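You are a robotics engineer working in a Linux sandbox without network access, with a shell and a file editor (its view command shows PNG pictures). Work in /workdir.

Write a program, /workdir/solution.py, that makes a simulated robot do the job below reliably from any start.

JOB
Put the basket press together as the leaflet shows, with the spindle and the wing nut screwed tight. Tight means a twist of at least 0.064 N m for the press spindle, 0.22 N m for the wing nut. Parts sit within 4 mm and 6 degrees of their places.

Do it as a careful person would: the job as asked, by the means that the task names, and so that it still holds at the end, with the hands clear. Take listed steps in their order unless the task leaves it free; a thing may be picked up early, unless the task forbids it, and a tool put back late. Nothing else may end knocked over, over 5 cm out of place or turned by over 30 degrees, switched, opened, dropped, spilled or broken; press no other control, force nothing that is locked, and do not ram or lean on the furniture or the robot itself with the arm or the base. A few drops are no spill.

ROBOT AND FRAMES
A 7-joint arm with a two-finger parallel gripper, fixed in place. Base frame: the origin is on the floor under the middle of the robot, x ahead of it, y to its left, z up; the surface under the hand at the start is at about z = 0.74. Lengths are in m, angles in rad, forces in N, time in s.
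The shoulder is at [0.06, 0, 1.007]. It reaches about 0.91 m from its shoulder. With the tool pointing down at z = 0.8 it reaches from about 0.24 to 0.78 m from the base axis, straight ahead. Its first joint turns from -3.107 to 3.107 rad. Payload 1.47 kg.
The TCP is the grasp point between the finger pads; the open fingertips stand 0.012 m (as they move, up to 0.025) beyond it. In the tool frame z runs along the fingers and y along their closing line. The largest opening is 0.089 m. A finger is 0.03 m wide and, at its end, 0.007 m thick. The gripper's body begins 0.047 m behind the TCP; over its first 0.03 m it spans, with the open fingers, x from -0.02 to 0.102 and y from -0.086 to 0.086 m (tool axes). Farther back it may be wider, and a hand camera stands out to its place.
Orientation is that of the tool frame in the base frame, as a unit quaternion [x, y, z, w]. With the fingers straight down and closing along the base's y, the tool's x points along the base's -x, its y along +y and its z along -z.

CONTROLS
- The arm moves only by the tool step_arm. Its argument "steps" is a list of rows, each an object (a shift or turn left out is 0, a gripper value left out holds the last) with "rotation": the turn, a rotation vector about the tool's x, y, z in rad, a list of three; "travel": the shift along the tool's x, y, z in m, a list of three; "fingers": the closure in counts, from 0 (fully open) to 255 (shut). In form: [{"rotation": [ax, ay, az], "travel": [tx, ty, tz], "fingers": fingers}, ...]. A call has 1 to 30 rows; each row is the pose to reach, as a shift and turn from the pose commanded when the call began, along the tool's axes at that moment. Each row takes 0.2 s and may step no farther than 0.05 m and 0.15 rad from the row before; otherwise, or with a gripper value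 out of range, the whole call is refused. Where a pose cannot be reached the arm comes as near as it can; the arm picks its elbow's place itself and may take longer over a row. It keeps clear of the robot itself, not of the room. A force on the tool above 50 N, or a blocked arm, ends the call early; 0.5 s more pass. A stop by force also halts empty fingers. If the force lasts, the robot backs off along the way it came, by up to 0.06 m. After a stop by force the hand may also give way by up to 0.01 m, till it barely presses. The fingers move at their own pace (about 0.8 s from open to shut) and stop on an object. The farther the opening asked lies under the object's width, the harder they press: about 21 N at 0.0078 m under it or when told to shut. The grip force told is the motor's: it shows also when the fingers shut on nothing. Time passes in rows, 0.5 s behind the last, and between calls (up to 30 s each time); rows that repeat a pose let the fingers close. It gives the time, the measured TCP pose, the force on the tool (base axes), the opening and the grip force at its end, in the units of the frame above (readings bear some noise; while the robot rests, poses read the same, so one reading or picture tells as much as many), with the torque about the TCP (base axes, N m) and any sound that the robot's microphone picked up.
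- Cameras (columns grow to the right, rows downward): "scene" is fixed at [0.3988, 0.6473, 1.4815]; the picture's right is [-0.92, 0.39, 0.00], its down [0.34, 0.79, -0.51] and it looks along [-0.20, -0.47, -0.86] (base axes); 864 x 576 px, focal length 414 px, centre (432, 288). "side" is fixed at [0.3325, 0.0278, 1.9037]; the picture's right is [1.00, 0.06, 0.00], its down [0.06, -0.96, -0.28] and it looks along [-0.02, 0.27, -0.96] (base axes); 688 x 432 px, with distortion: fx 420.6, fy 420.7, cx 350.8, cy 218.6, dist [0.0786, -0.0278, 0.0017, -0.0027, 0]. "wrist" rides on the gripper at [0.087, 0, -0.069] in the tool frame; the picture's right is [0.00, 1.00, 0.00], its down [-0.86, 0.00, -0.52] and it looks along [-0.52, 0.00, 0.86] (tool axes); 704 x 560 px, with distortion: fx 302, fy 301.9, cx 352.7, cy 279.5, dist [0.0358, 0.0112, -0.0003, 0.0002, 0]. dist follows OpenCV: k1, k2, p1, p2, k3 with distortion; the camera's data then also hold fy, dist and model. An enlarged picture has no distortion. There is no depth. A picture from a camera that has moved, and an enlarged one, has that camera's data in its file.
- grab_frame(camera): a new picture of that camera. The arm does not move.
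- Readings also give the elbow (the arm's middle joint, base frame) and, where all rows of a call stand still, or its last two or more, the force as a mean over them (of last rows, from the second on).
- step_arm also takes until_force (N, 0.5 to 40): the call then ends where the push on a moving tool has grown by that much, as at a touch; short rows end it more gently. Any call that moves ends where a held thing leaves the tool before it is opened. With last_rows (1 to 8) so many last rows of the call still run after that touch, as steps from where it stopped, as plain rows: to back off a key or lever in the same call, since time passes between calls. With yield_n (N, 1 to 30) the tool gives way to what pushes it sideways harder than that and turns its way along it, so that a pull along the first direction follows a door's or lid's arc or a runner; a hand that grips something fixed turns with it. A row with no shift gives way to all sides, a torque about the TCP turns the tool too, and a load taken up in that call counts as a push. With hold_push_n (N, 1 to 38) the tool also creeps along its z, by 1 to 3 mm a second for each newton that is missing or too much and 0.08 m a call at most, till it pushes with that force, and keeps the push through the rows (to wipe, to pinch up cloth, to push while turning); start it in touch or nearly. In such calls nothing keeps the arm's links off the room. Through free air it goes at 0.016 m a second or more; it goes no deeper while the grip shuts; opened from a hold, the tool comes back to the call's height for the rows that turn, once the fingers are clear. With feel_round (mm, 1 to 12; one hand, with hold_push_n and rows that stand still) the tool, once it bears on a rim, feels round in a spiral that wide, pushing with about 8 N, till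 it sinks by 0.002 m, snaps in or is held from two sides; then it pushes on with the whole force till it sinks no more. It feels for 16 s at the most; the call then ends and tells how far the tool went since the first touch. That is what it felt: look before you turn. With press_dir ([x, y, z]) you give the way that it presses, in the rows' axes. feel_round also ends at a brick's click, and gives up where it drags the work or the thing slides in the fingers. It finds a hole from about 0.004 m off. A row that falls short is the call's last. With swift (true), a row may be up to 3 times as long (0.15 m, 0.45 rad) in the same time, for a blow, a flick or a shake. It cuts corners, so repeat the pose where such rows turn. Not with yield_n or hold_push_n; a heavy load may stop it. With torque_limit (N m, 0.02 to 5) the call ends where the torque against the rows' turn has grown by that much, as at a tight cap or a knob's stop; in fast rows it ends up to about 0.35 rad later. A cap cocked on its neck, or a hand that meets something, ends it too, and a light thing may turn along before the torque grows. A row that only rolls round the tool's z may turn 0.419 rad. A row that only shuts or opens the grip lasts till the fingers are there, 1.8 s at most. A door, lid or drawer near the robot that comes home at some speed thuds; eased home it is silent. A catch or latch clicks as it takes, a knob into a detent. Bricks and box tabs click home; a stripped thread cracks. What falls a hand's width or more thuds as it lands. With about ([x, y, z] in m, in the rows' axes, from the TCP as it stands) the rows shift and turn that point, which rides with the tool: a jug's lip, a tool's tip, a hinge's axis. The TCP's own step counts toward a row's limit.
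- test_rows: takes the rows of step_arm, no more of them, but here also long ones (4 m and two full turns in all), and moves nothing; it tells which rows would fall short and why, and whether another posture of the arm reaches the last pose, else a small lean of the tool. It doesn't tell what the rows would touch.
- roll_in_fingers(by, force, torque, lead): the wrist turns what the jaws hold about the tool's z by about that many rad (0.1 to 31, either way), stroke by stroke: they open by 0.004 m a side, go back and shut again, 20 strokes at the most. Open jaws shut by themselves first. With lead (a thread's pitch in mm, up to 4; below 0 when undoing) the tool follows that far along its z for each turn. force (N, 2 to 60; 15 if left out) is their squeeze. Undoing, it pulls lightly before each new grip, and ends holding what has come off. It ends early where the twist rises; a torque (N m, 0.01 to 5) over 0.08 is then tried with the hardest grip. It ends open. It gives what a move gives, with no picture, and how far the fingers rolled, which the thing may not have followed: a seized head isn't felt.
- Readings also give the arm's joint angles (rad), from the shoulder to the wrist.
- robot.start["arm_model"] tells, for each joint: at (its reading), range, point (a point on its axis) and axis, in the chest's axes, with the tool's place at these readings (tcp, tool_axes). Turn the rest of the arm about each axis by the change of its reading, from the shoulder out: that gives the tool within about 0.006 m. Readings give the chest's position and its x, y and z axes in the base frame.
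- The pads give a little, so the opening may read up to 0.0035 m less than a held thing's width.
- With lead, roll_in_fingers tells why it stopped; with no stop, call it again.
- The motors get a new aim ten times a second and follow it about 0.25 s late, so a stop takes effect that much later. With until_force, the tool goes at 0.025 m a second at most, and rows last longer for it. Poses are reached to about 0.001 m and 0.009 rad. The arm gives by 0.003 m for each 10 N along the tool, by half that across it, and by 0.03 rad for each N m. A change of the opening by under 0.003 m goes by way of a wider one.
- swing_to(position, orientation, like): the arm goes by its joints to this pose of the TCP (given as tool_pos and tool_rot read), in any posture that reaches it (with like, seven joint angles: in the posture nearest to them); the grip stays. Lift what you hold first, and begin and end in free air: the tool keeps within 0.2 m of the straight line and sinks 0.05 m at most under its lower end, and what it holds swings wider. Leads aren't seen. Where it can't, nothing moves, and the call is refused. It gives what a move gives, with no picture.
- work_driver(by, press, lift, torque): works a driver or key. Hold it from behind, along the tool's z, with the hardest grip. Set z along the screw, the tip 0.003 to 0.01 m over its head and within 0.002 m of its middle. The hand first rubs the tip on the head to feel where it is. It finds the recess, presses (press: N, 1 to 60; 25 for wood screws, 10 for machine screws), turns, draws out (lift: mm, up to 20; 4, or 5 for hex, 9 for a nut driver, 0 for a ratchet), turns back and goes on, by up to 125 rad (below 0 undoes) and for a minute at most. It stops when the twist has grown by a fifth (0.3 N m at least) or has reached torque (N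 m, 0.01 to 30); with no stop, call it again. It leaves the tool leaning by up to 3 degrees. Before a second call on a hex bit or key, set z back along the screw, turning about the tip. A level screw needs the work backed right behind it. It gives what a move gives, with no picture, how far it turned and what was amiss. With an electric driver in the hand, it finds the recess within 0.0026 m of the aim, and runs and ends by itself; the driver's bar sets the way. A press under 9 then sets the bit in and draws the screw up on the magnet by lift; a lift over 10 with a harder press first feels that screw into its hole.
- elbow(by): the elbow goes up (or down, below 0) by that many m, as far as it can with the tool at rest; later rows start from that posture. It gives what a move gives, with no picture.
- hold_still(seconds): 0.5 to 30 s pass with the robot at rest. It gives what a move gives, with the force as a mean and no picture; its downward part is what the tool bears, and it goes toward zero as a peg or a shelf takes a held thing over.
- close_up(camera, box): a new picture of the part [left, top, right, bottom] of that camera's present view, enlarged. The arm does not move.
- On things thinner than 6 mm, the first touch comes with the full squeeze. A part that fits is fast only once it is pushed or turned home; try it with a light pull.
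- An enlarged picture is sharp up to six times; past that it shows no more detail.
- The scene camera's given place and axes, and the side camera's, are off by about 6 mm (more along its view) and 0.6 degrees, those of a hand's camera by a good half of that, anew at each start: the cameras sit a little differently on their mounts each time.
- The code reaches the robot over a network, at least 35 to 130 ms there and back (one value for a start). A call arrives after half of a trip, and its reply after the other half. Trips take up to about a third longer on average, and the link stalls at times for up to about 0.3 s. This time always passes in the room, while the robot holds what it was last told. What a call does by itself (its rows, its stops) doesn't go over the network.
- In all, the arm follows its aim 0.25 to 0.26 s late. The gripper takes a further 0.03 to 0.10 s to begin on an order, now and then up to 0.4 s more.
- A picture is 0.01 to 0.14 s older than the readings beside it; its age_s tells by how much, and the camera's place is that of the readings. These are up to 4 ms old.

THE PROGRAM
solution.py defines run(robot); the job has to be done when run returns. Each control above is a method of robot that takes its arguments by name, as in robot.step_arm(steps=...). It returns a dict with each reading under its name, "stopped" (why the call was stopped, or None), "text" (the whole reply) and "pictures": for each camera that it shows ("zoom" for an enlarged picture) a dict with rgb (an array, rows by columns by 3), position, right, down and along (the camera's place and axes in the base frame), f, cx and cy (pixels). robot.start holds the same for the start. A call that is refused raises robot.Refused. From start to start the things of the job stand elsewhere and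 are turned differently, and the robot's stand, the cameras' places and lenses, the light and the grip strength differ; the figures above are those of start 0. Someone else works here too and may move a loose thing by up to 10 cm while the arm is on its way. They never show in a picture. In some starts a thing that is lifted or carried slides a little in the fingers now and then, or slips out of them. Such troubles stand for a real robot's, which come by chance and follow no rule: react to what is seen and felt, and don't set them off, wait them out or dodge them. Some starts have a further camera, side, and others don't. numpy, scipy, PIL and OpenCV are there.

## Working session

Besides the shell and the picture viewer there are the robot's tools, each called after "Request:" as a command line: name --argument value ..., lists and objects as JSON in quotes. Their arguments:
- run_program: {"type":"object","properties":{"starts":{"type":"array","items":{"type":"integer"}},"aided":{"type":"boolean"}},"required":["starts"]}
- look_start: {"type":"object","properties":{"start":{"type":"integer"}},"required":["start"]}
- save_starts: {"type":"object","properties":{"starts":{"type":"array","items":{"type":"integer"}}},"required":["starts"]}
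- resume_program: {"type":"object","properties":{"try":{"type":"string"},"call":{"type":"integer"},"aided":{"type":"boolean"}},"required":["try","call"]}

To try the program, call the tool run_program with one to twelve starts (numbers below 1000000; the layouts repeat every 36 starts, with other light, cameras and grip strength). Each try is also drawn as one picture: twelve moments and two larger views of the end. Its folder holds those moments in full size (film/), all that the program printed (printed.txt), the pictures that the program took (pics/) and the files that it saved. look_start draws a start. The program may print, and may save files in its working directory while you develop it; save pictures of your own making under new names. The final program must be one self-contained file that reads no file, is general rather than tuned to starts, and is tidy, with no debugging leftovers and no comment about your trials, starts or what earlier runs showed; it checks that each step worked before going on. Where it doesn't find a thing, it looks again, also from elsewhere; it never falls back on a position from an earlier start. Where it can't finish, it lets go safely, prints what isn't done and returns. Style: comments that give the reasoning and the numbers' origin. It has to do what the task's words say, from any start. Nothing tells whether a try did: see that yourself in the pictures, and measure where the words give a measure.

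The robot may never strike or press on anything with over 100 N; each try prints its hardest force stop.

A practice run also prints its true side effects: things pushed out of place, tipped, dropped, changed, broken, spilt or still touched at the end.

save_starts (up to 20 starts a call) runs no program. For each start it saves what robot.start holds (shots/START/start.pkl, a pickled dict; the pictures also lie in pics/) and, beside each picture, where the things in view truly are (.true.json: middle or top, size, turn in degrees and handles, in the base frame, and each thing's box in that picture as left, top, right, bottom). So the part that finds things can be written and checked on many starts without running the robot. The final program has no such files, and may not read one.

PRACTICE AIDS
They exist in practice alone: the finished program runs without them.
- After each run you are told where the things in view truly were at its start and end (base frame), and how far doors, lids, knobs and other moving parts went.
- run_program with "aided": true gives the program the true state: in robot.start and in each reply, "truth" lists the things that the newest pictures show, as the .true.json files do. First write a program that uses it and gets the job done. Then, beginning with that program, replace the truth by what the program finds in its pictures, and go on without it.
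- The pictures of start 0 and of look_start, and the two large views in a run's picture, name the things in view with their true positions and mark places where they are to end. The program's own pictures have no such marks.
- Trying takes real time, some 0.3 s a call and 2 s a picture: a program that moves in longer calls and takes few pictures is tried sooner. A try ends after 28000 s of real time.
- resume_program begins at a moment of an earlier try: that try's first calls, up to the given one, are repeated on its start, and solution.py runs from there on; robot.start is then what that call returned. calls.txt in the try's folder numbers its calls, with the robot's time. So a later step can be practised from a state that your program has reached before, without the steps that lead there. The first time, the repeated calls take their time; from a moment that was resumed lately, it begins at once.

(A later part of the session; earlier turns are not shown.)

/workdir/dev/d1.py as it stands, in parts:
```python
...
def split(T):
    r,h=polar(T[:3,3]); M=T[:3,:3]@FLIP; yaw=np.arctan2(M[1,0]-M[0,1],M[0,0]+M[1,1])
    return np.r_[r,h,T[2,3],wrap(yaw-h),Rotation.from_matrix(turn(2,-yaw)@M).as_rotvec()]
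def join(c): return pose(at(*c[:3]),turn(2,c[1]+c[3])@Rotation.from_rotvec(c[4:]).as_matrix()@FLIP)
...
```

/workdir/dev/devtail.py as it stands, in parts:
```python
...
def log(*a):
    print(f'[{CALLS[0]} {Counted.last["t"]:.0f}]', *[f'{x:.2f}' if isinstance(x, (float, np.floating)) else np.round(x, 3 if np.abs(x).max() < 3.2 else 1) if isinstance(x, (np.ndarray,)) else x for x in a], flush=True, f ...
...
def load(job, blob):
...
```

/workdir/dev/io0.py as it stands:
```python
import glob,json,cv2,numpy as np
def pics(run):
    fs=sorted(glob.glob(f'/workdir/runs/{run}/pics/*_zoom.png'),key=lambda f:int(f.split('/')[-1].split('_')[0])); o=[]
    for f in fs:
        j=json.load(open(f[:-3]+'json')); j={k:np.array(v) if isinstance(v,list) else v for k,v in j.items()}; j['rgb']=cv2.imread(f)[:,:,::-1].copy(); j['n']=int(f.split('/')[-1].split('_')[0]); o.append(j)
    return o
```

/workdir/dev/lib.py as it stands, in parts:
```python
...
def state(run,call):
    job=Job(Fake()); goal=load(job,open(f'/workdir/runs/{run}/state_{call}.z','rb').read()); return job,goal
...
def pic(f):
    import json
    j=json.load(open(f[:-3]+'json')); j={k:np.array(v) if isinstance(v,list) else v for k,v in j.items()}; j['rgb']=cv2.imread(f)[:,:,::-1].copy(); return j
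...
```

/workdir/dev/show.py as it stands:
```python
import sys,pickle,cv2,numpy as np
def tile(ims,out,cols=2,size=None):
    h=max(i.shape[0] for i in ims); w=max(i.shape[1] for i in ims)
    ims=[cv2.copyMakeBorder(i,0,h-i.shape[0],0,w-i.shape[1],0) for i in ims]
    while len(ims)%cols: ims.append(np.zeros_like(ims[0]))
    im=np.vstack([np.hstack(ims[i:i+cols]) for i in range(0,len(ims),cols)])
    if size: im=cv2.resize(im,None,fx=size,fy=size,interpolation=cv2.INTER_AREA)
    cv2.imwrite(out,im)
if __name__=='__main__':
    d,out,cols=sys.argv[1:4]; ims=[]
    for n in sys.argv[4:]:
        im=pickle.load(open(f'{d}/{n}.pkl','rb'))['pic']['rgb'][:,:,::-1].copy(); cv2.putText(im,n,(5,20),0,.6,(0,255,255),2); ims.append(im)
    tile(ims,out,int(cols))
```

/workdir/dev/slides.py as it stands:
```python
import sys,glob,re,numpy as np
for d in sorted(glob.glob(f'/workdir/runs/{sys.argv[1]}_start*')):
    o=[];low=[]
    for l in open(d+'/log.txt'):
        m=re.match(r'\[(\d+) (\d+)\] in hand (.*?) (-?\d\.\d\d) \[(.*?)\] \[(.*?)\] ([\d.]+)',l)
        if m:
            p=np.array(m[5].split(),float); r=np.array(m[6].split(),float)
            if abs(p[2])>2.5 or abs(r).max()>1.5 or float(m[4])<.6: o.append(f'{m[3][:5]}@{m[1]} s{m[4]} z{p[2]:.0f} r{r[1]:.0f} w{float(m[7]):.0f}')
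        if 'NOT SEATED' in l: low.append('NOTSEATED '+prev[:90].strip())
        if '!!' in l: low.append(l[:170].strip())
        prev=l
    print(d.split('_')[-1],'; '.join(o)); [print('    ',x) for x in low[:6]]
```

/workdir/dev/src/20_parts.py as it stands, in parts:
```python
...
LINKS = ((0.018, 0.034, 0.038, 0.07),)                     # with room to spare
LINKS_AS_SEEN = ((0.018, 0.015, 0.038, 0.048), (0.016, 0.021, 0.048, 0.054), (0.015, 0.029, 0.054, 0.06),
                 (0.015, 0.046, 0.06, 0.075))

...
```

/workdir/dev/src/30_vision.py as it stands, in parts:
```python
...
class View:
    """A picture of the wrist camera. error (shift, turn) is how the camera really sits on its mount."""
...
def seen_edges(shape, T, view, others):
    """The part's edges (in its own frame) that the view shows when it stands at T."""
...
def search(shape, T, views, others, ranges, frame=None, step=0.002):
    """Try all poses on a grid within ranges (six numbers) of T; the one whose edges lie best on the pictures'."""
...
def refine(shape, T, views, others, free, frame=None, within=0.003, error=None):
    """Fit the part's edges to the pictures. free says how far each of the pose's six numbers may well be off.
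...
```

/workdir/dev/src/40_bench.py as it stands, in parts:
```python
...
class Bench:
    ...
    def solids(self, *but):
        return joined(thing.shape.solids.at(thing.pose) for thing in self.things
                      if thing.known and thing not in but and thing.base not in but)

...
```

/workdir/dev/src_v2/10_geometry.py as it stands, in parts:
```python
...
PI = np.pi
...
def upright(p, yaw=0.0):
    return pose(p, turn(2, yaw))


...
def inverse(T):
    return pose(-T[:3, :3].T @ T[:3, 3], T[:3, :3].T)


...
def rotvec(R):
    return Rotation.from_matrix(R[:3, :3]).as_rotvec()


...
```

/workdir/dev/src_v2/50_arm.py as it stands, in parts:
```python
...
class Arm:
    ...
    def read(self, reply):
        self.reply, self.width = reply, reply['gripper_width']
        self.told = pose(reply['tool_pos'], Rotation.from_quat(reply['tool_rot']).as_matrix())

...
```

View /workdir/dev/b.jpg

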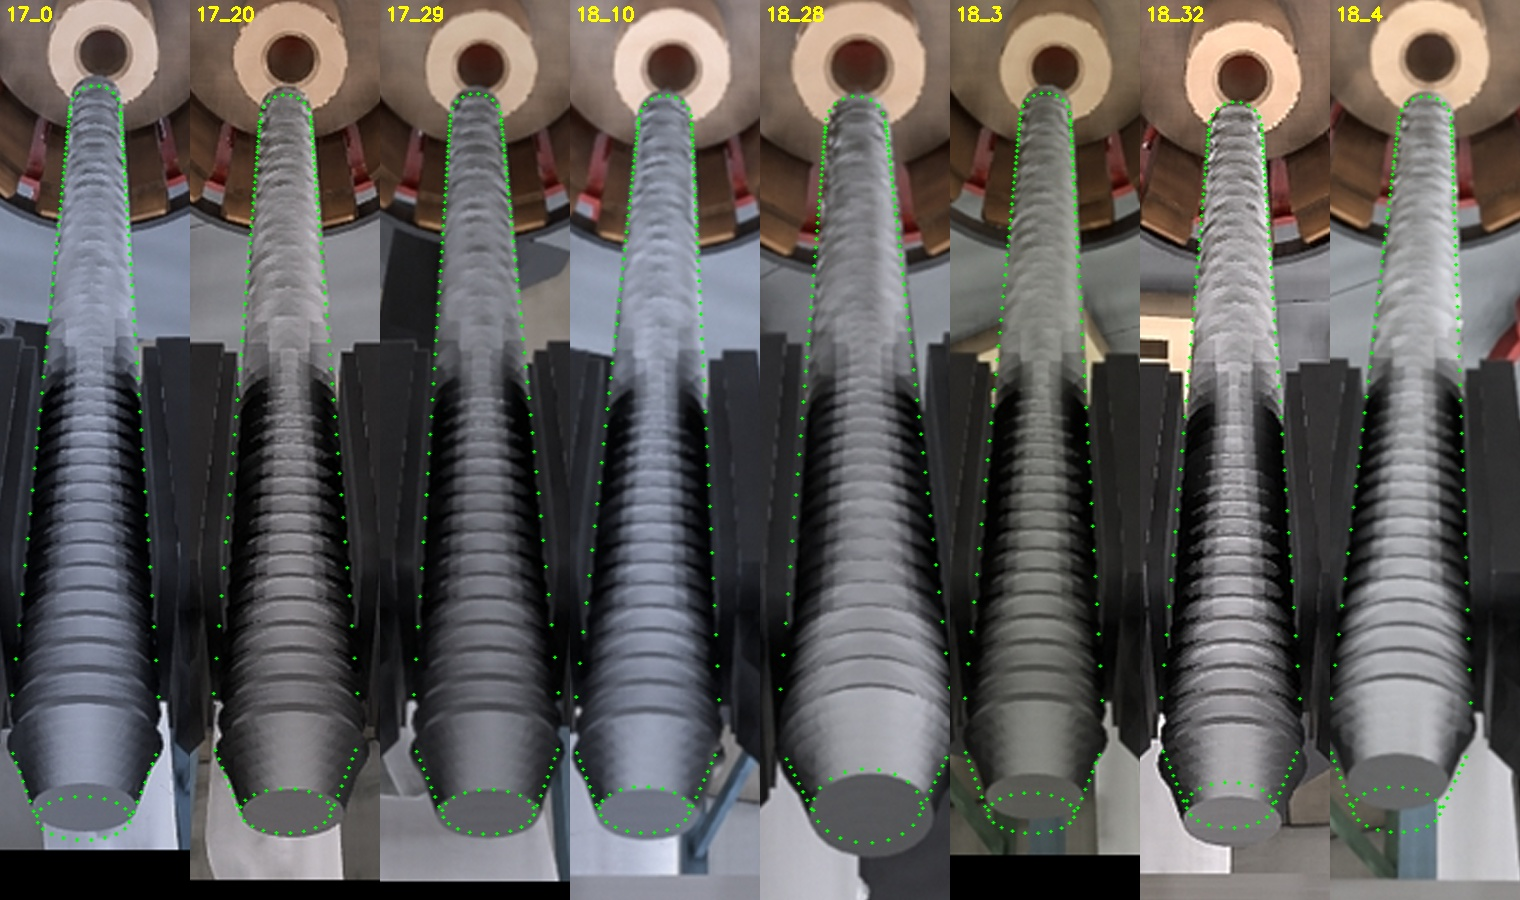

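View /workdir/dev/a.jpg

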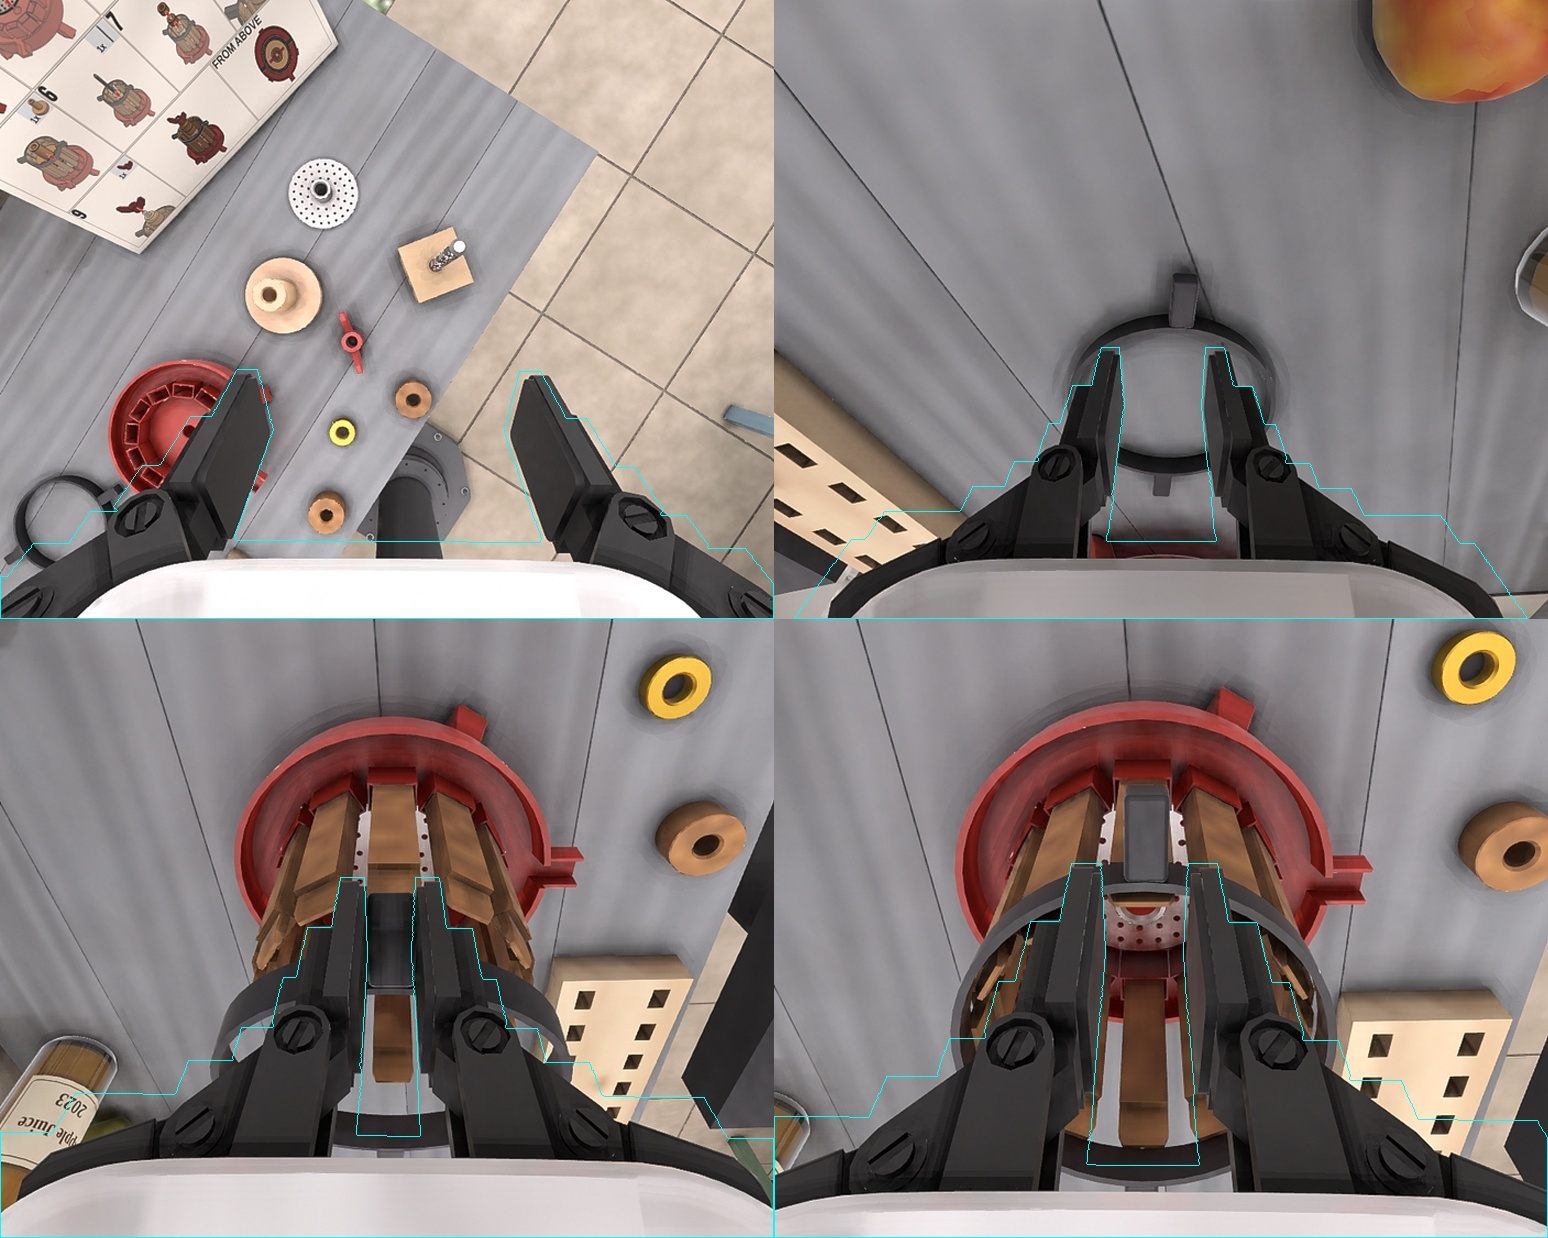

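```bash
cd /workdir/dev && python3 - <<'E'
p='src/20_parts.py'; s=open(p).read()
s=s.replace('''LINKS_AS_SEEN = ((0.018, 0.015, 0.038, 0.048), (0.016, 0.021, 0.048, 0.054), (0.015, 0.029, 0.054, 0.06),
                 (0.015, 0.046, 0.06, 0.075))''','''LINKS_AS_SEEN = ((0.015, 0.013, 0.038, 0.048), (0.014, 0.018, 0.048, 0.054), (0.014, 0.026, 0.054, 0.06),
                 (0.014, 0.042, 0.06, 0.075))''')
s=s.replace("0.0078","0.0079").replace("0.0044","0.0046")
open(p,'w').write(s)
E
cat > t19.py <<'E'
from lib import *
import sys
from multiprocessing import Pool
cases=[c for c in pickle.load(open('held.pkl','rb')) if c['first'] and (len(sys.argv)<2 or c['name'] in sys.argv[1:])]
def one(c):
    job,_=state(c['run'],c['state']); p=pic(c['file']); view=View(p,c['width'],job.arm.error); thing=job.held
    T=view.tool@inverse(job.grip.seat); shape=thing.shape; others=job.bench.solids(thing)
    jaws = upright(view.tool[:3, 3], np.arctan2(view.tool[1, 1], view.tool[0, 1]) - PI / 2)
    s1=search(shape, T, [view], others, [0, 0, 0.04, 0, 0, 0], jaws, 0.001)
    s2=search(shape, T, [view], others, [0, 0, 0.04, 0, 0.3, 0], jaws, 0.002)
    s2=search(shape, s2, [view], others, [0, 0, 0.004, 0, 0.04, 0], jaws, 0.001)
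    out=[]
    for st in (T,s1,s2):
        F,sup=refine(shape, st, [view], others, [0.001, 0.001, 0.003, 0.01, 0.05, 0.01], jaws, 0.002)
        d=inverse(jaws)@F@inverse(T)@jaws
        out.append((sup,1000*d[:3,3],np.degrees(rotvec(d)),len(seen_edges(shape,F,view,others))))
    return out
if __name__=='__main__':
    R=Pool(2).map(one,cases)
    pickle.dump((cases,R),open('held_res.pkl','wb'))
    for c,r in zip(cases,R):
        odd=r[0][0]<.6 or max(r[1][0],r[2][0])>r[0][0]+.02 or abs(r[0][1]).max()>2.5 or abs(r[0][2]).max()>2
        if odd or len(sys.argv)>1: print(c['run'][1:3],c['run'][9:].ljust(2),c['call'],c['name'][:5],' | '.join(f'{s:.2f} x{p[0]:.1f} z{p[2]:.1f} r{a[1]:.1f} n{n}' for s,p,a,n in r),f"  old {c['old'][0]:.2f} z{c['old'][1][2]:.0f} r{c['old'][2][1]:.0f}")
E
time python3 t19.py hoop spindle
```

```text
17 0  271 hoop 0.92 x-0.1 z0.5 r-0.6 n201 | 0.92 x-0.1 z0.5 r-0.7 n201 | 0.92 x-0.0 z0.4 r-0.6 n201   old 0.92 z-0 r-1
17 0  308 spind 0.65 x0.3 z-0.3 r0.4 n135 | 0.71 x-0.2 z-0.8 r0.1 n135 | 0.66 x-0.9 z-19.8 r-1.2 n135   old 0.69 z-0 r0
17 19 268 hoop 0.89 x-0.3 z-0.1 r-0.6 n193 | 0.89 x-0.2 z-0.2 r-0.5 n193 | 0.89 x-0.2 z-0.2 r-0.5 n193   old 0.89 z0 r-1
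17 19 304 spind 0.57 x0.3 z-0.1 r-1.6 n135 | 0.68 x0.5 z1.4 r-1.3 n135 | 0.66 x0.2 z1.6 r-1.9 n135   old 0.66 z-1 r-2
17 20 313 hoop 0.87 x-0.4 z0.7 r-0.5 n177 | 0.87 x-0.4 z0.7 r-0.5 n177 | 0.87 x-0.6 z0.8 r-0.6 n177   old 0.87 z-1 r-1
17 20 349 spind 0.67 x0.0 z0.2 r-0.1 n135 | 0.66 x0.1 z0.2 r-0.1 n135 | 0.61 x-0.8 z-15.0 r-3.3 n135   old 0.69 z-0 r-0
17 24 278 hoop 0.88 x-0.1 z-0.7 r0.2 n176 | 0.88 x-0.0 z-0.8 r0.3 n176 | 0.88 x0.0 z-0.8 r0.3 n176   old 0.88 z0 r0
17 24 330 spind 0.67 x-0.1 z0.1 r0.2 n130 | 0.67 x0.0 z0.0 r0.2 n130 | 0.64 x-0.1 z-11.1 r-0.0 n135   old 0.69 z19 r-1
17 29 260 hoop 0.86 x-0.3 z-0.8 r0.2 n182 | 0.86 x-0.3 z-0.9 r0.3 n184 | 0.87 x0.0 z-1.2 r0.5 n185   old 0.86 z0 r0
17 29 294 spind 0.73 x-0.1 z0.3 r-0.4 n135 | 0.73 x-0.1 z0.3 r-0.4 n135 | 0.64 x-0.5 z-13.8 r-4.9 n134   old 0.77 z-0 r-0
18 1  275 hoop 0.65 x0.1 z0.2 r-0.1 n108 | 0.65 x0.1 z0.2 r-0.1 n108 | 0.60 x0.0 z-7.8 r-8.5 n110   old 0.64 z-1 r-0
18 1  329 spind 0.62 x0.2 z-0.3 r-0.0 n126 | 0.70 x0.5 z1.1 r0.2 n126 | 0.68 x0.0 z2.9 r-3.2 n125   old 0.70 z-1 r-0
18 10 283 hoop 0.51 x-0.2 z-0.5 r-0.7 n269 | 0.83 x-1.4 z-1.7 r0.4 n278 | 0.84 x-1.0 z-1.7 r0.4 n279   old 0.84 z2 r0
18 10 299 hoop 0.29 x-0.0 z-1.0 r-0.0 n108 | 0.51 x-0.6 z-6.7 r-0.3 n129 | 0.51 x-0.3 z-5.3 r2.2 n134   old 0.60 z6 r1
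18 10 338 spind 0.66 x-0.1 z0.3 r0.4 n135 | 0.65 x-0.1 z0.3 r0.5 n135 | 0.56 x-0.5 z-14.2 r-4.6 n135   old 0.73 z0 r0
18 2  260 hoop 0.69 x-0.2 z0.5 r0.2 n103 | 0.69 x-0.3 z0.5 r0.2 n103 | 0.60 x-0.4 z-9.1 r-10.1 n88   old 0.71 z-0 r0
18 2  293 spind 0.69 x0.3 z-0.8 r0.4 n135 | 0.69 x0.1 z-1.6 r0.3 n135 | 0.69 x0.1 z-1.6 r0.3 n135   old 0.74 z1 r0
18 28 296 hoop 0.64 x-0.0 z0.0 r-0.2 n104 | 0.63 x0.3 z0.2 r0.4 n103 | 0.64 x-0.7 z-0.9 r-2.0 n94   old 0.58 z-0 r-0
18 28 346 spind 0.65 x-0.2 z0.6 r0.2 n135 | 0.66 x-0.0 z1.0 r0.3 n135 | 0.67 x-0.3 z1.0 r0.2 n135   old 0.68 z-1 r-0
18 29 292 hoop 0.84 x-0.4 z1.4 r-0.8 n184 | 0.84 x-0.5 z1.5 r-0.9 n184 | 0.84 x-0.4 z1.4 r-0.8 n184   old 0.85 z-1 r-0
18 29 330 spind 0.66 x-0.0 z-0.4 r-0.0 n135 | 0.74 x0.2 z-1.2 r0.7 n135 | 0.74 x-0.1 z-1.0 r-0.6 n135   old 0.76 z0 r-1
18 3  285 hoop 0.70 x-0.1 z-0.8 r-0.3 n136 | 0.70 x-0.1 z-0.8 r-0.3 n135 | 0.56 x-0.4 z-8.2 r-8.3 n114   old 0.63 z11 r-10
18 3  323 spind 0.56 x0.3 z-0.8 r0.9 n134 | 0.68 x-0.1 z-1.5 r0.6 n135 | 0.64 x-0.0 z-15.8 r-6.1 n134   old 0.69 z15 r-5
18 31 285 hoop 0.89 x-0.3 z0.9 r-0.3 n197 | 0.89 x-0.5 z1.0 r-0.4 n197 | 0.89 x-0.5 z1.1 r-0.4 n196   old 0.89 z-0 r-0
18 31 323 spind 0.60 x0.0 z-0.2 r0.4 n122 | 0.66 x-0.1 z-1.0 r0.3 n122 | 0.63 x0.1 z-0.4 r-3.0 n117   old 0.70 z0 r-0
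18 32 305 hoop 0.91 x-0.3 z0.6 r0.1 n191 | 0.90 x-0.3 z0.7 r0.0 n199 | 0.91 x-0.0 z0.3 r0.3 n196   old 0.91 z-0 r0
18 32 343 spind 0.60 x0.2 z-0.0 r-0.3 n135 | 0.70 x-0.0 z1.7 r-0.2 n135 | 0.58 x-0.2 z-9.3 r-6.9 n135   old 0.79 z0 r0
18 34 279 hoop 0.88 x-0.2 z0.7 r-0.4 n195 | 0.88 x-0.2 z0.7 r-0.4 n195 | 0.88 x-0.0 z0.5 r-0.3 n195   old 0.88 z-1 r-0
18 34 317 spind 0.69 x0.6 z-0.3 r0.5 n135 | 0.69 x0.6 z-0.3 r0.5 n135 | 0.68 x0.7 z-0.6 r0.8 n135   old 0.75 z0 r0
18 35 293 hoop 0.31 x-0.2 z-0.3 r-0.3 n111 | 0.59 x-0.1 z-3.1 r1.9 n131 | 0.59 x-0.2 z-1.8 r2.9 n121   old 0.57 z9 r-4
18 4  273 hoop 0.90 x-0.1 z1.8 r-0.2 n191 | 0.89 x-0.3 z2.1 r-0.4 n191 | 0.90 x-0.2 z1.9 r-0.3 n191   old 0.90 z-0 r-0
18 4  312 spind 0.52 x-0.3 z0.2 r0.4 n135 | 0.62 x-0.4 z-2.0 r0.1 n135 | 0.61 x-0.3 z-1.8 r-1.4 n135   old 0.63 z-0 r0
real	0m5.135s
user	0m8.487s
sys	0m0.694s
```

```bash
cd /workdir/dev && time python3 t19.py | grep -v -e hoop -e spind; python3 slides.py 018 | cut -c1-260
```

```text
17 0  234 stave 0.56 x-0.3 z0.2 r0.0 n91 | 0.84 x-0.7 z-2.8 r0.5 n96 | 0.83 x-0.4 z-2.9 r0.7 n96   old 0.83 z2 r0
17 10 160 stave 0.79 x-0.0 z-0.6 r0.1 n86 | 0.83 x-0.1 z-1.5 r-0.4 n90 | 0.83 x-0.2 z-1.5 r-0.5 n90   old 0.83 z0 r-0
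17 19 135 stave 0.83 x-0.1 z-0.7 r-0.2 n80 | 0.86 x-0.1 z-0.7 r-0.2 n80 | 0.86 x-0.1 z-0.7 r-0.2 n80   old 0.85 z1 r-0
17 19 194 stave 0.77 x0.1 z-0.3 r-0.2 n80 | 0.81 x0.1 z-1.0 r-0.5 n80 | 0.81 x0.1 z-1.0 r-0.5 n80   old 0.86 z1 r-0
17 19 232 stave 0.74 x0.3 z-0.5 r0.9 n88 | 0.79 x0.1 z-1.2 r0.3 n92 | 0.79 x0.1 z-1.2 r0.3 n92   old 0.83 z1 r0
17 19 391 wing  0.75 x0.5 z-1.3 r1.3 n120 | 0.75 x0.5 z-1.4 r1.3 n120 | 0.83 x0.3 z-4.9 r-9.3 n114   old 0.82 z4 r-10
17 20 58 drain 0.83 x0.5 z-3.1 r0.2 n108 | 0.83 x0.5 z-3.1 r0.2 n108 | 0.83 x0.5 z-3.1 r0.2 n108   old 0.82 z2 r0
17 20 237 stave 0.87 x-0.3 z-0.2 r0.3 n80 | 0.90 x-0.3 z-0.6 r0.0 n84 | 0.90 x-0.3 z-0.6 r0.0 n84   old 0.88 z1 r1
17 20 256 stave 0.30 x0.0 z0.8 r-0.7 n85 | 0.83 x-0.1 z-32.5 r0.3 n90 | 0.83 x-0.1 z-32.5 r0.3 n90   old 0.83 z33 r0
17 20 388 block 0.72 x0.4 z0.1 r-0.5 n67 | 0.78 x0.5 z0.9 r1.4 n67 | 0.77 x0.4 z0.9 r1.5 n67   old 0.78 z-1 r2
17 24 104 stave 0.65 x0.1 z-0.6 r1.1 n88 | 0.85 x0.3 z-3.6 r-0.0 n94 | 0.85 x0.4 z-3.6 r-0.0 n94   old 0.73 z1 r1
17 24 182 stave 0.73 x-0.1 z-0.1 r0.3 n87 | 0.86 x0.0 z-2.2 r-0.5 n94 | 0.86 x-0.0 z-2.1 r-0.5 n94   old 0.86 z2 r-0
17 28 29 drain 0.89 x0.4 z-2.6 r-0.1 n103 | 0.89 x0.4 z-2.7 r-0.1 n103 | 0.89 x0.4 z-2.7 r-0.1 n103   old 0.91 z1 r-0
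17 29 84 stave 0.71 x0.1 z-0.3 r0.6 n90 | 0.81 x0.2 z-1.6 r0.1 n94 | 0.81 x0.2 z-1.6 r0.1 n94   old 0.81 z2 r-0
17 29 137 stave 0.71 x-0.0 z-0.6 r0.9 n90 | 0.80 x0.1 z-2.6 r0.2 n96 | 0.80 x0.1 z-2.6 r0.2 n96   old 0.80 z3 r0
17 29 154 stave 0.79 x0.5 z-0.7 r-0.2 n94 | 0.83 x0.6 z-1.3 r-0.3 n94 | 0.83 x0.5 z-1.3 r-0.4 n94   old 0.82 z2 r-0
17 29 172 stave 0.68 x0.3 z-0.7 r0.0 n94 | 0.82 x0.6 z-2.3 r-0.3 n96 | 0.82 x0.6 z-2.3 r-0.4 n96   old 0.81 z3 r0
17 29 241 stave 0.58 x0.1 z-0.6 r-0.0 n96 | 0.82 x0.2 z-4.7 r0.3 n96 | 0.82 x0.2 z-4.7 r0.3 n96   old 0.82 z4 r-0
18 2  208 stave 0.77 x0.1 z-0.4 r0.1 n86 | 0.80 x0.2 z-1.1 r-0.1 n88 | 0.80 x0.2 z-1.1 r-0.1 n88   old 0.78 z1 r0
18 28 29 drain 0.34 x-0.2 z-0.3 r-0.3 n104 | 0.72 x0.7 z30.5 r1.7 n95 | 0.78 x-0.0 z-8.1 r-3.9 n103   old 0.80 z6 r-4
18 28 48 drain 0.70 x-0.5 z-1.7 r0.5 n93 | 0.78 x0.0 z-3.5 r-0.6 n92 | 0.77 x0.0 z-3.7 r-0.8 n92   old 0.78 z3 r-0
18 28 437 wing  0.76 x0.5 z0.5 r-0.7 n123 | 0.80 x0.7 z0.3 r1.0 n122 | 0.80 x0.7 z0.3 r1.0 n122   old 0.78 z-1 r-1
18 29 125 stave 0.73 x0.0 z-0.3 r0.6 n90 | 0.84 x0.1 z-1.6 r0.1 n94 | 0.84 x0.0 z-1.6 r0.0 n94   old 0.83 z2 r-0
18 29 163 stave 0.67 x0.1 z-0.3 r0.4 n90 | 0.79 x0.4 z-2.3 r-0.2 n95 | 0.79 x0.4 z-2.2 r-0.2 n95   old 0.80 z3 r-0
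18 29 218 stave 0.68 x-0.1 z-0.0 r1.1 n90 | 0.81 x-0.2 z-2.7 r-0.1 n96 | 0.81 x-0.1 z-2.7 r-0.1 n96   old 0.79 z3 r-0
18 29 273 stave 0.62 x0.3 z-0.8 r0.3 n96 | 0.79 x0.2 z-2.8 r-0.3 n96 | 0.78 x0.1 z-2.8 r-0.3 n96   old 0.77 z3 r-0
18 29 384 block 0.30 x0.6 z-0.7 r-0.3 n66 | 0.74 x-1.3 z-5.9 r-0.1 n66 | 0.74 x-1.3 z-5.9 r-0.2 n66   old 0.74 z6 r-0
18 3  38 drain 0.96 x1.0 z-3.1 r0.0 n110 | 0.96 x1.0 z-3.1 r0.0 n110 | 0.96 x0.9 z-3.1 r-0.1 n110   old 0.96 z2 r-0
18 3  94 stave 0.61 x-0.2 z-0.4 r1.1 n85 | 0.84 x-0.1 z-3.0 r0.0 n87 | 0.84 x-0.1 z-3.0 r0.0 n87   old 0.82 z4 r0
18 3  133 stave 0.62 x-0.0 z-0.1 r0.8 n93 | 0.82 x0.5 z-2.8 r-0.0 n88 | 0.82 x0.4 z-2.8 r-0.1 n88   old 0.81 z3 r0
18 3  246 stave 0.66 x0.1 z-0.5 r0.5 n85 | 0.85 x0.5 z-2.7 r-0.2 n87 | 0.85 x0.2 z-2.6 r-0.4 n87   old 0.83 z1 r-0
18 31 38 drain 0.58 x0.1 z1.7 r-0.5 n111 | 0.79 x1.5 z-3.4 r-0.4 n111 | 0.76 x1.2 z-3.3 r-0.8 n111   old 0.75 z0 r2
18 31 56 stave 0.72 x0.1 z-0.4 r0.7 n88 | 0.80 x-0.1 z-1.4 r0.1 n91 | 0.81 x0.1 z-1.6 r0.1 n91   old 0.80 z2 r-0
18 31 366 block 0.53 x0.2 z-1.1 r0.2 n66 | 0.62 x0.7 z-3.6 r0.0 n66 | 0.50 x-0.4 z-4.9 r-8.5 n71   old 0.51 z1 r-1
18 32 47 drain 0.93 x-0.4 z-3.4 r0.2 n109 | 0.93 x-0.3 z-3.5 r0.2 n109 | 0.93 x-0.4 z-3.5 r0.2 n109   old 0.94 z2 r0
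18 32 442 wing  0.41 x0.5 z-2.9 r2.1 n118 | 0.42 x0.5 z-3.5 r2.0 n118 | 0.45 x0.5 z-3.1 r2.8 n119   old 0.42 z1 r2
18 32 475 wing  0.35 x0.1 z0.5 r0.4 n120 | 0.35 x0.0 z0.3 r-0.6 n120 | 0.35 x0.0 z0.6 r0.7 n120   old 0.46 z-1 r4
18 34 162 stave 0.74 x0.0 z-0.4 r1.1 n86 | 0.84 x-0.3 z-1.6 r0.2 n91 | 0.84 x-0.3 z-1.6 r0.2 n91   old 0.82 z0 r0
18 34 181 stave 0.81 x-0.1 z-0.4 r0.5 n86 | 0.85 x-0.4 z-0.9 r-0.0 n91 | 0.85 x-0.4 z-0.9 r-0.0 n91   old 0.83 z0 r-0
18 34 200 stave 0.81 x-0.0 z-0.8 r0.2 n91 | 0.84 x-0.2 z-1.4 r-0.2 n91 | 0.84 x-0.2 z-1.4 r-0.2 n91   old 0.85 z1 r0
18 34 401 washe 0.88 x0.0 z-4.9 r-0.2 n48 | 0.88 x0.1 z-5.2 r0.0 n48 | 0.88 x0.3 z-5.2 r0.7 n48   old 0.88 z4 r0
18 35 29 drain 0.81 x1.4 z-3.1 r0.3 n101 | 0.81 x1.2 z-3.5 r-0.1 n103 | 0.81 x1.3 z-3.9 r-0.3 n102   old 0.80 z2 r0
18 35 48 stave 0.69 x-0.0 z-0.3 r0.6 n61 | 0.78 x0.0 z-1.2 r0.1 n62 | 0.78 x0.0 z-1.2 r0.1 n62   old 0.79 z1 r0
18 35 196 stave 0.67 x0.1 z-0.8 r1.0 n75 | 0.84 x0.0 z-3.3 r-0.2 n83 | 0.84 x-0.1 z-3.2 r-0.3 n83   old 0.82 z4 r-0
18 35 215 stave 0.77 x-0.3 z-0.4 r1.2 n75 | 0.82 x-0.5 z-1.3 r0.6 n79 | 0.82 x-0.5 z-1.3 r0.6 n79   old 0.80 z1 r0
18 35 233 stave 0.61 x0.3 z-0.2 r-0.4 n75 | 0.86 x-0.0 z-3.3 r0.5 n84 | 0.86 x-0.0 z-3.3 r0.5 n84   old 0.85 z3 r0
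18 35 274 stave 0.48 x0.2 z0.0 r-0.4 n86 | 0.78 x0.3 z-6.1 r0.1 n87 | 0.78 x0.3 z-6.1 r0.1 n87   old 0.79 z6 r0
18 4  354 block 0.23 x-0.4 z-1.6 r-0.5 n63 | 0.67 x-1.3 z-5.9 r-0.5 n65 | 0.67 x-1.3 z-5.9 r-0.6 n65   old 0.66 z6 r-1
18 9  114 stave 0.76 x0.1 z-0.6 r0.6 n79 | 0.81 x0.3 z-1.5 r0.3 n81 | 0.81 x0.4 z-1.6 r0.4 n81   old 0.81 z3 r0
18 9  170 stave 0.70 x0.2 z-0.7 r0.7 n79 | 0.83 x0.3 z-2.0 r0.2 n81 | 0.83 x0.4 z-2.0 r0.3 n81   old 0.81 z2 r0
start1 
     [356 674] !! roll_in_fingers ['mean force: [0.22, 0.08, -0.01]', 'fingers rolled: 5.603', 'strokes: 4', 'stopped: the twist at the wrist rose to the torque asked for']
start10 hoop@299 s0.60 z6 r1 w14
     [365 683] !! roll_in_fingers ['mean force: [0.0, 0.26, -0.03]', 'fingers rolled: 6.423', 'strokes: 5', 'stopped: the twist at the wrist rose to the torque asked for']
start2 
     [322 643] !! roll_in_fingers ['mean force: [-0.07, -0.09, 0.06]', 'fingers rolled: 6.178', 'strokes: 5', 'stopped: the twist at the wrist rose to the torque asked for']
start28 drain@29 s0.80 z6 r-4 w28; drain@48 s0.78 z3 r-0 w28; hoop@296 s0.58 z-0 r-0 w14
     NOTSEATED [36 64] measure drain disc 0.88 [-1.332  1.227 -3.088] [ 0.255 -0.088  0.105]
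     NOTSEATED [38 68] measure drain disc 0.89 [-2.583  1.005 -2.683] [-0.216 -0.6   -0.018]
     [314 528] !! step_arm ['stopped in row 7: the held thing left the tool; the commanded pose is now the measured one']
     [371 700] !! roll_in_fingers ['mean force: [0.17, 0.0, -0.12]', 'fingers rolled: 5.777', 'strokes: 4', 'stopped: the twist at the wrist rose to the torque asked for']
start29 stave@163 s0.80 z3 r-0 w12; stave@218 s0.79 z3 r-0 w12; stave@273 s0.77 z3 r-0 w12; block@384 s0.74 z6 r-0 w51
     [356 681] !! roll_in_fingers ['mean force: [-0.21, 0.02, -0.07]', 'fingers rolled: 6.44', 'strokes: 5', 'stopped: the twist at the wrist rose to the torque asked for']
     [368 699] !! step_arm ['stopped in row 7: the held thing left the tool; the commanded pose is now the measured one']
start3 stave@94 s0.82 z4 r0 w12; stave@133 s0.81 z3 r0 w12; hoop@285 s0.63 z11 r-10 w14; spind@323 s0.69 z15 r-5 w16; spind@331 s0.62 z-3 r-5 w16; spind@343 s0.75 z-2 r16 w16; spind@348 s0.68 z-2 r-6 w16; spind@350 s0.61 z-4 r-11 w16; spind@352 s0.64 z6 r15 w1
     [373 622] !! step_arm ['mean force: [-0.42, -1.02, 3.67]', 'the tool went since the first touch: [0.0007, -0.0013, -0.0134]', 'stopped in row 5: it sank and bears again,
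     NOTSEATED [390 657] measure spindle 0.42 [-0.362 -0.315 -0.353] [ 0.103 -0.128 -0.002]
     NOTSEATED [392 660] measure spindle -0.04 [ 0.038 -0.018  0.001] [ 0.044 -0.009 -0.002]
     NOTSEATED [394 664] measure spindle 0.27 [-0.174 -0.068  0.393] [-0.287 -0.064  0.   ]
start31 drain@38 s0.75 z0 r2 w28; block@366 s0.51 z1 r-1 w51
     [352 701] !! roll_in_fingers ['mean force: [0.07, -0.03, 0.02]', 'fingers rolled: 6.178', 'strokes: 5', 'stopped: the twist at the wrist rose to the torque asked for']
start32 drain@65 s0.78 z-3 r0 w27; wing @442 s0.42 z1 r2 w29; wing @447 s0.48 z2 r2 w29; wing @452 s0.42 z2 r1 w29; wing @457 s0.51 z1 r0 w29; wing @475 s0.46 z-1 r4 w30; wing @480 s0.42 z-0 r0 w30; wing @485 s0.41 z-0 r-1 w30; wing @490 s0.56 z-1 r1 w30
     NOTSEATED [55 103] measure drain disc 0.90 [-2.358  0.135 -2.836] [ 0.089 -0.273  0.012]
     NOTSEATED [57 106] measure drain disc 0.91 [-1.983 -0.947 -2.872] [ 0.019  0.096 -0.011]
     [372 711] !! roll_in_fingers ['mean force: [-0.01, -0.11, -0.24]', 'fingers rolled: 6.178', 'strokes: 5', 'stopped: the twist at the wrist rose to the torque asked for']
start34 washe@401 s0.88 z4 r0 w38
     [346 688] !! roll_in_fingers ['mean force: [-0.05, 0.16, 0.07]', 'fingers rolled: 6.004', 'strokes: 5', 'stopped: the twist at the wrist rose to the torque asked for']
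start35 stave@196 s0.82 z4 r-0 w12; stave@233 s0.85 z3 r0 w12; stave@274 s0.79 z6 r0 w12; hoop@293 s0.57 z9 r-4 w14
     [66 111] !! step_arm ['heard: thud', 'stopped in row 21: the held thing left the tool; the commanded pose is now the measured one']
     NOTSEATED [303 504] measure hoop 0.70 [-0.4 -0.9 -5. ] [-0.452 -0.242 -0.922]
     NOTSEATED [305 509] measure hoop 0.61 [1.1 0.  9. ] [ 2.068  0.438 -0.703]
     [314 523] !! step_arm ['stopped in row 4: the held thing left the tool; the commanded pose is now the measured one']
start4 block@354 s0.66 z6 r-1 w51
     [340 662] !! roll_in_fingers ['mean force: [0.21, -0.05, -0.1]', 'fingers rolled: 6.353', 'strokes: 5', 'stopped: the twist at the wrist rose to the torque asked for']
start9 drain@51 s0.94 z5 r-0 w27; stave@114 s0.81 z3 r0 w12
     [28 51] !! step_arm ['stopped in row 8: the held thing left the tool; the commanded pose is now the measured one']
real	0m30.394s
user	0m53.249s
sys	0m5.992s
```

```bash
cd /workdir && sed -n 1,48p runs/018_start9/log.txt | cut -c1-230; tail -12 runs/018_start9/log.txt | cut -c1-230; cat runs/018_start9/printed.txt
```

```text
[18 34] == step the pan q [ 0.1  0.2  0.3  1.8 -0.1  0.8  0. ]
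[18 34] == step the drain disc q [ 0.1  0.2  0.3  1.8 -0.1  0.8  0. ]
[18 34] take drain disc [0.928 0.033 0.74 ] pick [ 0.858  0.041  0.772 -0.303 -0.    -0.908 -0.   ] place [ 0.569  0.354  0.817 -0.122  0.    -0.908  0.   ] pan
[21 41] track drain disc 0.87 [0.529 0.066] 0.00
[26 48] gripped 27.10 [0.06  0.135 0.043] [-0.3, -0.1, -0.1] 28.30
[27 49] way 0.87
[28 51] !! step_arm ['stopped in row 8: the held thing left the tool; the commanded pose is now the measured one']
[28 51] MISHAP the drain disc stopped in row 8: the held thing left the tool 15.80 [0.775 0.136 0.878] [1.3, 1.7, 0.5]
[28 51] == mishap q [ 0.7  0.8 -0.6  1.8 -0.5 -0.3  0.9]
[33 55] found drain disc [0.926 0.039 0.74 ]
[33 55] == step the drain disc q [ 0.2  0.2 -0.   1.4  0.   0.9 -0. ]
[33 55] take drain disc [0.926 0.039 0.74 ] pick [ 0.856  0.049  0.772 -0.31  -0.    -0.908 -0.   ] place [ 0.569  0.354  0.817 -0.122  0.    -0.908  0.   ] pan
[36 60] track drain disc 0.88 [0.205 0.544] 0.00
[41 67] gripped 27.30 [-0.537  0.118  0.251] [0.1, 0.8, -0.3] 27.90
[42 68] way 0.87
[44 72] in hand drain disc 0.93 [-0.876 -0.118 -0.049] [-0.05  -0.342 -0.072] 27.30
[44 72] track pan 0.92 [-0.34  -0.205] -0.00
[49 79] lowered True 5.68 [-0.242  0.066] [-0.2, 0.1, -1.2]
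[50 80] pushed None 5.65 [ 0.464 -0.002] [0.2, 0.7, 5.4]
[51 80] in hand drain disc 0.94 [-6.4 -0.   4.9] [ 0.009 -0.364  0.008] 26.80
[54 84] track pan 0.93 [-0.161  0.002] -0.00
[54 84] measure drain disc 0.92 [ 0.581  0.157 -2.513] [-0.054  0.617  0.002]
[54 84] == step stave 1 q [ 1.2  0.5 -0.9  2.5 -0.2 -0.6  0.6]
[54 84] take stave [0.329 0.198 0.746] pick [0.334 0.647 0.819 1.388 0.    0.    0.   ] place [0.641 0.346 0.858 1.455 0.    0.    0.   ] pan
[57 89] track rack 0.63 [-0.028 -0.66 ] -0.00
[62 97] gripped 12.10 [-0.326 -0.058  0.443] [0.5, 0.4, 0.0] 28.00
[63 99] way 0.97
[64 101] MISHAP stave 1 the arm fell short 12.10 [0.548 0.23  0.966] [0.9, -0.2, -0.1]
[64 101] == mishap q [ 0.6  1.  -0.7  0.5 -2.5 -1.7  1.5]
[68 103] == step stave 1 q [ 0.5  1.  -0.5  0.5 -2.7 -1.7  1.6]
[68 103] way 0.97
[69 104] MISHAP stave 1 the arm fell short 12.10 [0.547 0.229 0.975] [0.7, -0.3, 0.3]
[69 104] == mishap q [ 0.5  1.  -0.5  0.5 -2.7 -1.7  1.6]
[73 106] == step stave 1 q [ 0.5  1.  -0.5  0.5 -2.7 -1.7  1.6]
[73 106] way 0.98
[74 107] MISHAP stave 1 the arm fell short 12.10 [0.547 0.227 0.979] [0.2, 0.5, 0.4]
[74 107] == mishap q [ 0.5  1.  -0.5  0.5 -2.7 -1.7  1.6]
[78 109] == step stave 1 q [ 0.5  1.  -0.5  0.5 -2.8 -1.7  1.6]
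[78 109] way 0.99
[80 111] in hand stave 0.81 [-0.403  0.198 -0.04 ] [0.176 0.025 0.011] 12.10
[80 111] track rack 0.54 [-0.023  0.052] 0.00
[85 121] lowered True -0.14 [0.117 0.145] [0.2, 0.6, -0.1]
[88 124] track rack 0.65 [-0.18  -0.211] 0.00
[88 124] measure stave 0.84 [ 0.398  0.445 -0.766] [ 0.078 -0.126 -0.24 ]
[88 124] == step stave 1 q [ 1.5  0.2 -1.   2.1 -3.  -1.   1.6]
[88 124] take stave [0.329 0.197 0.746] pick [ 0.334  0.646  0.819  1.391  0.     0.    -0.   ] place [0.641 0.346 0.858 1.455 0.    0.    0.   ] pan
[91 126] track rack 0.62 [ 0.056 -0.082] -0.00
[96 135] gripped 12.20 [-0.627 -0.007 -0.945] [0.1, 0.5, 0.3] 28.20
[162 210] way 0.97
[163 213] MISHAP stave 1 the arm fell short 12.10 [0.55  0.229 0.967] [-0.5, 0.6, -0.4]
[163 213] == mishap q [ 0.5  1.1 -0.6  0.5 -2.6 -1.7  1.6]
[167 215] == step stave 1 q [ 0.5  1.  -0.5  0.5 -2.7 -1.7  1.6]
[167 215] way 0.97
[168 216] MISHAP stave 1 the arm fell short 12.10 [0.549 0.228 0.974] [0.2, -0.2, -0.2]
[168 216] way 0.97
[170 218] in hand stave 0.81 [-0.187  0.168  1.658] [ 0.199  0.485 -0.02 ] 12.10
[170 218] track rack 0.53 [-0.512  0.464] -0.00
[175 228] lowered True -0.01 [-0.707 -0.448] [0.3, 0.6, 0.6]
[178 231] track rack 0.63 [ 0.351 -0.366] 0.00
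[178 231] measure stave 0.80 [-0.656 -0.18  -0.957] [ 0.313 -0.119  0.066]
the drain disc: stopped in row 8: the held thing left the tool
stave 1: the arm fell short
stave 1: the arm fell short
stave 1: the arm fell short
stave 1: the arm fell short
stave 1: the arm fell short
stave 1: the arm fell short
stave 1: the arm fell short
stave 1: the arm fell short
stave 1: the arm fell short
stave 1: the arm fell short
stave 1: the arm fell short
Stopped: too many mishaps with stave 1. Not done: stave 1, stave 2, stave 3, stave 4, stave 5, stave 6, stave 7, stave 8, stave 9, stave 10, stave 11, stave 12, the hoop, the follower, the spindle, tightening the spindle, the lower block, the upper block, the washer, the wing nut, tightening the wing nut, the last look.
```

```bash
cd /workdir && python3 - <<'E'
import glob,re,numpy as np
Q=[]
for d in sorted(glob.glob('runs/01[78]_start*')):
    q=np.array([np.array(re.search(r'q \[(.*)\]',l)[1].split(),float) for l in open(d+'/log.txt') if '] == ' in l and ' q [' in l])
    if len(q): print(d[5:],len(q),q.min(0),q.max(0))
import pickle
s=pickle.load(open(glob.glob('shots/*/start.pkl')[0],'rb'))
for j in s['arm_model']['joints'] if 'joints' in s['arm_model'] else s['arm_model']: print(j)
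E
```

```text
017_start0 32 [-0.1  0.1  0.3  1.4 -0.4  0.7 -1.9] [ 0.8  0.6  1.   2.  -0.   1.4  1.4]
017_start1 5 [-1.1  0.1  0.3  0.8 -0.3  0.4 -0.1] [-1.1  1.3  0.5  2.  -0.1  0.8  0.1]
017_start10 18 [ 0.5  0.1 -0.2  1.4 -0.1  0.8 -1.4] [1.1 0.5 0.5 2.  0.1 1.2 1.2]
017_start19 32 [-0.2 -0.1 -0.1  1.2 -0.2  0.4 -1.4] [0.5 0.6 0.5 2.2 0.1 1.4 1.4]
017_start20 38 [ 0.1 -0.2 -0.2  1.4 -0.3  0.1 -1.4] [0.7 0.5 0.4 2.4 0.2 1.4 1.5]
017_start24 34 [-0.   0.2 -0.3  0.7 -0.5  0.3 -1.4] [0.8 1.  0.9 2.  0.1 1.6 1.3]
017_start28 5 [-1.1  0.  -0.1  2.1 -0.1 -0.4 -0. ] [-0.5  0.2  0.4  2.6  0.   0.8 -0. ]
017_start29 23 [-0.1 -0.5 -0.2  2.1 -0.1  0.8 -1.6] [ 0.5 -0.   0.2  2.5  0.2  1.3  1.3]
017_start3 1 [ 0.7  0.5 -0.1  1.4  0.   0.9 -0. ] [ 0.7  0.5 -0.1  1.4  0.   0.9 -0. ]
017_start32 5 [ 0.6  0.1 -0.2  1.4 -0.   0.  -0.1] [0.8 0.5 0.  2.1 0.2 0.9 0. ]
018_start1 29 [-1.1  0.  -0.8  0.8 -1.  -0.1 -2.2] [0.3 1.1 0.5 2.4 0.2 1.4 1.5]
018_start10 28 [ 0.4  0.1 -0.1  1.1 -0.3  0.8 -2. ] [1.  0.7 0.6 2.  0.  1.8 1.3]
018_start2 25 [-0.1  0.1  0.1  0.9 -0.3  0.1 -2.1] [0.5 0.8 0.6 2.2 0.3 1.5 1.3]
018_start28 28 [-0.6 -0.4 -2.5  1.  -0.3  0.5 -2.1] [ 1.9  0.7 -0.1  2.3  0.2  1.3  1.5]
018_start29 31 [-0.1 -0.5 -0.5  1.7 -0.1  0.8 -2. ] [0.7 0.6 0.2 2.6 0.4 1.3 1.3]
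018_start3 27 [ 0.5 -0.9 -0.8  0.7 -0.4 -0.  -1.3] [1.2 0.9 0.2 2.4 0.6 1.5 1.7]
018_start31 26 [-0.1  0.2 -0.4  0.7 -0.9 -0.5 -2.1] [ 0.7  1.1  1.   2.2 -0.   1.6  1.4]
018_start32 42 [ 0.4  0.1 -0.2  0.7 -0.5  0.1 -1.9] [1.1 0.9 0.5 2.2 0.1 1.6 1.5]
018_start34 25 [ 0.2  0.1 -0.8  0.6 -0.3 -0.3 -1.9] [1.1 1.  0.4 2.2 0.6 1.6 1.5]
018_start35 19 [-0.4 -0.7 -0.7  1.6 -0.1  0.3 -1.6] [ 0.2  0.5 -0.   2.3  0.3  1.3  1.2]
018_start4 25 [-2.1 -0.7 -0.4  1.2 -0.4 -0.3 -2.2] [0.9 0.7 2.5 2.4 0.7 1.5 1.4]
018_start9 28 [ 0.1  0.2 -1.   0.5 -3.  -1.7 -0. ] [1.5 1.1 0.3 2.5 0.  0.9 1.6]
at
range
point
axis
slides
tcp
tool_axes
```

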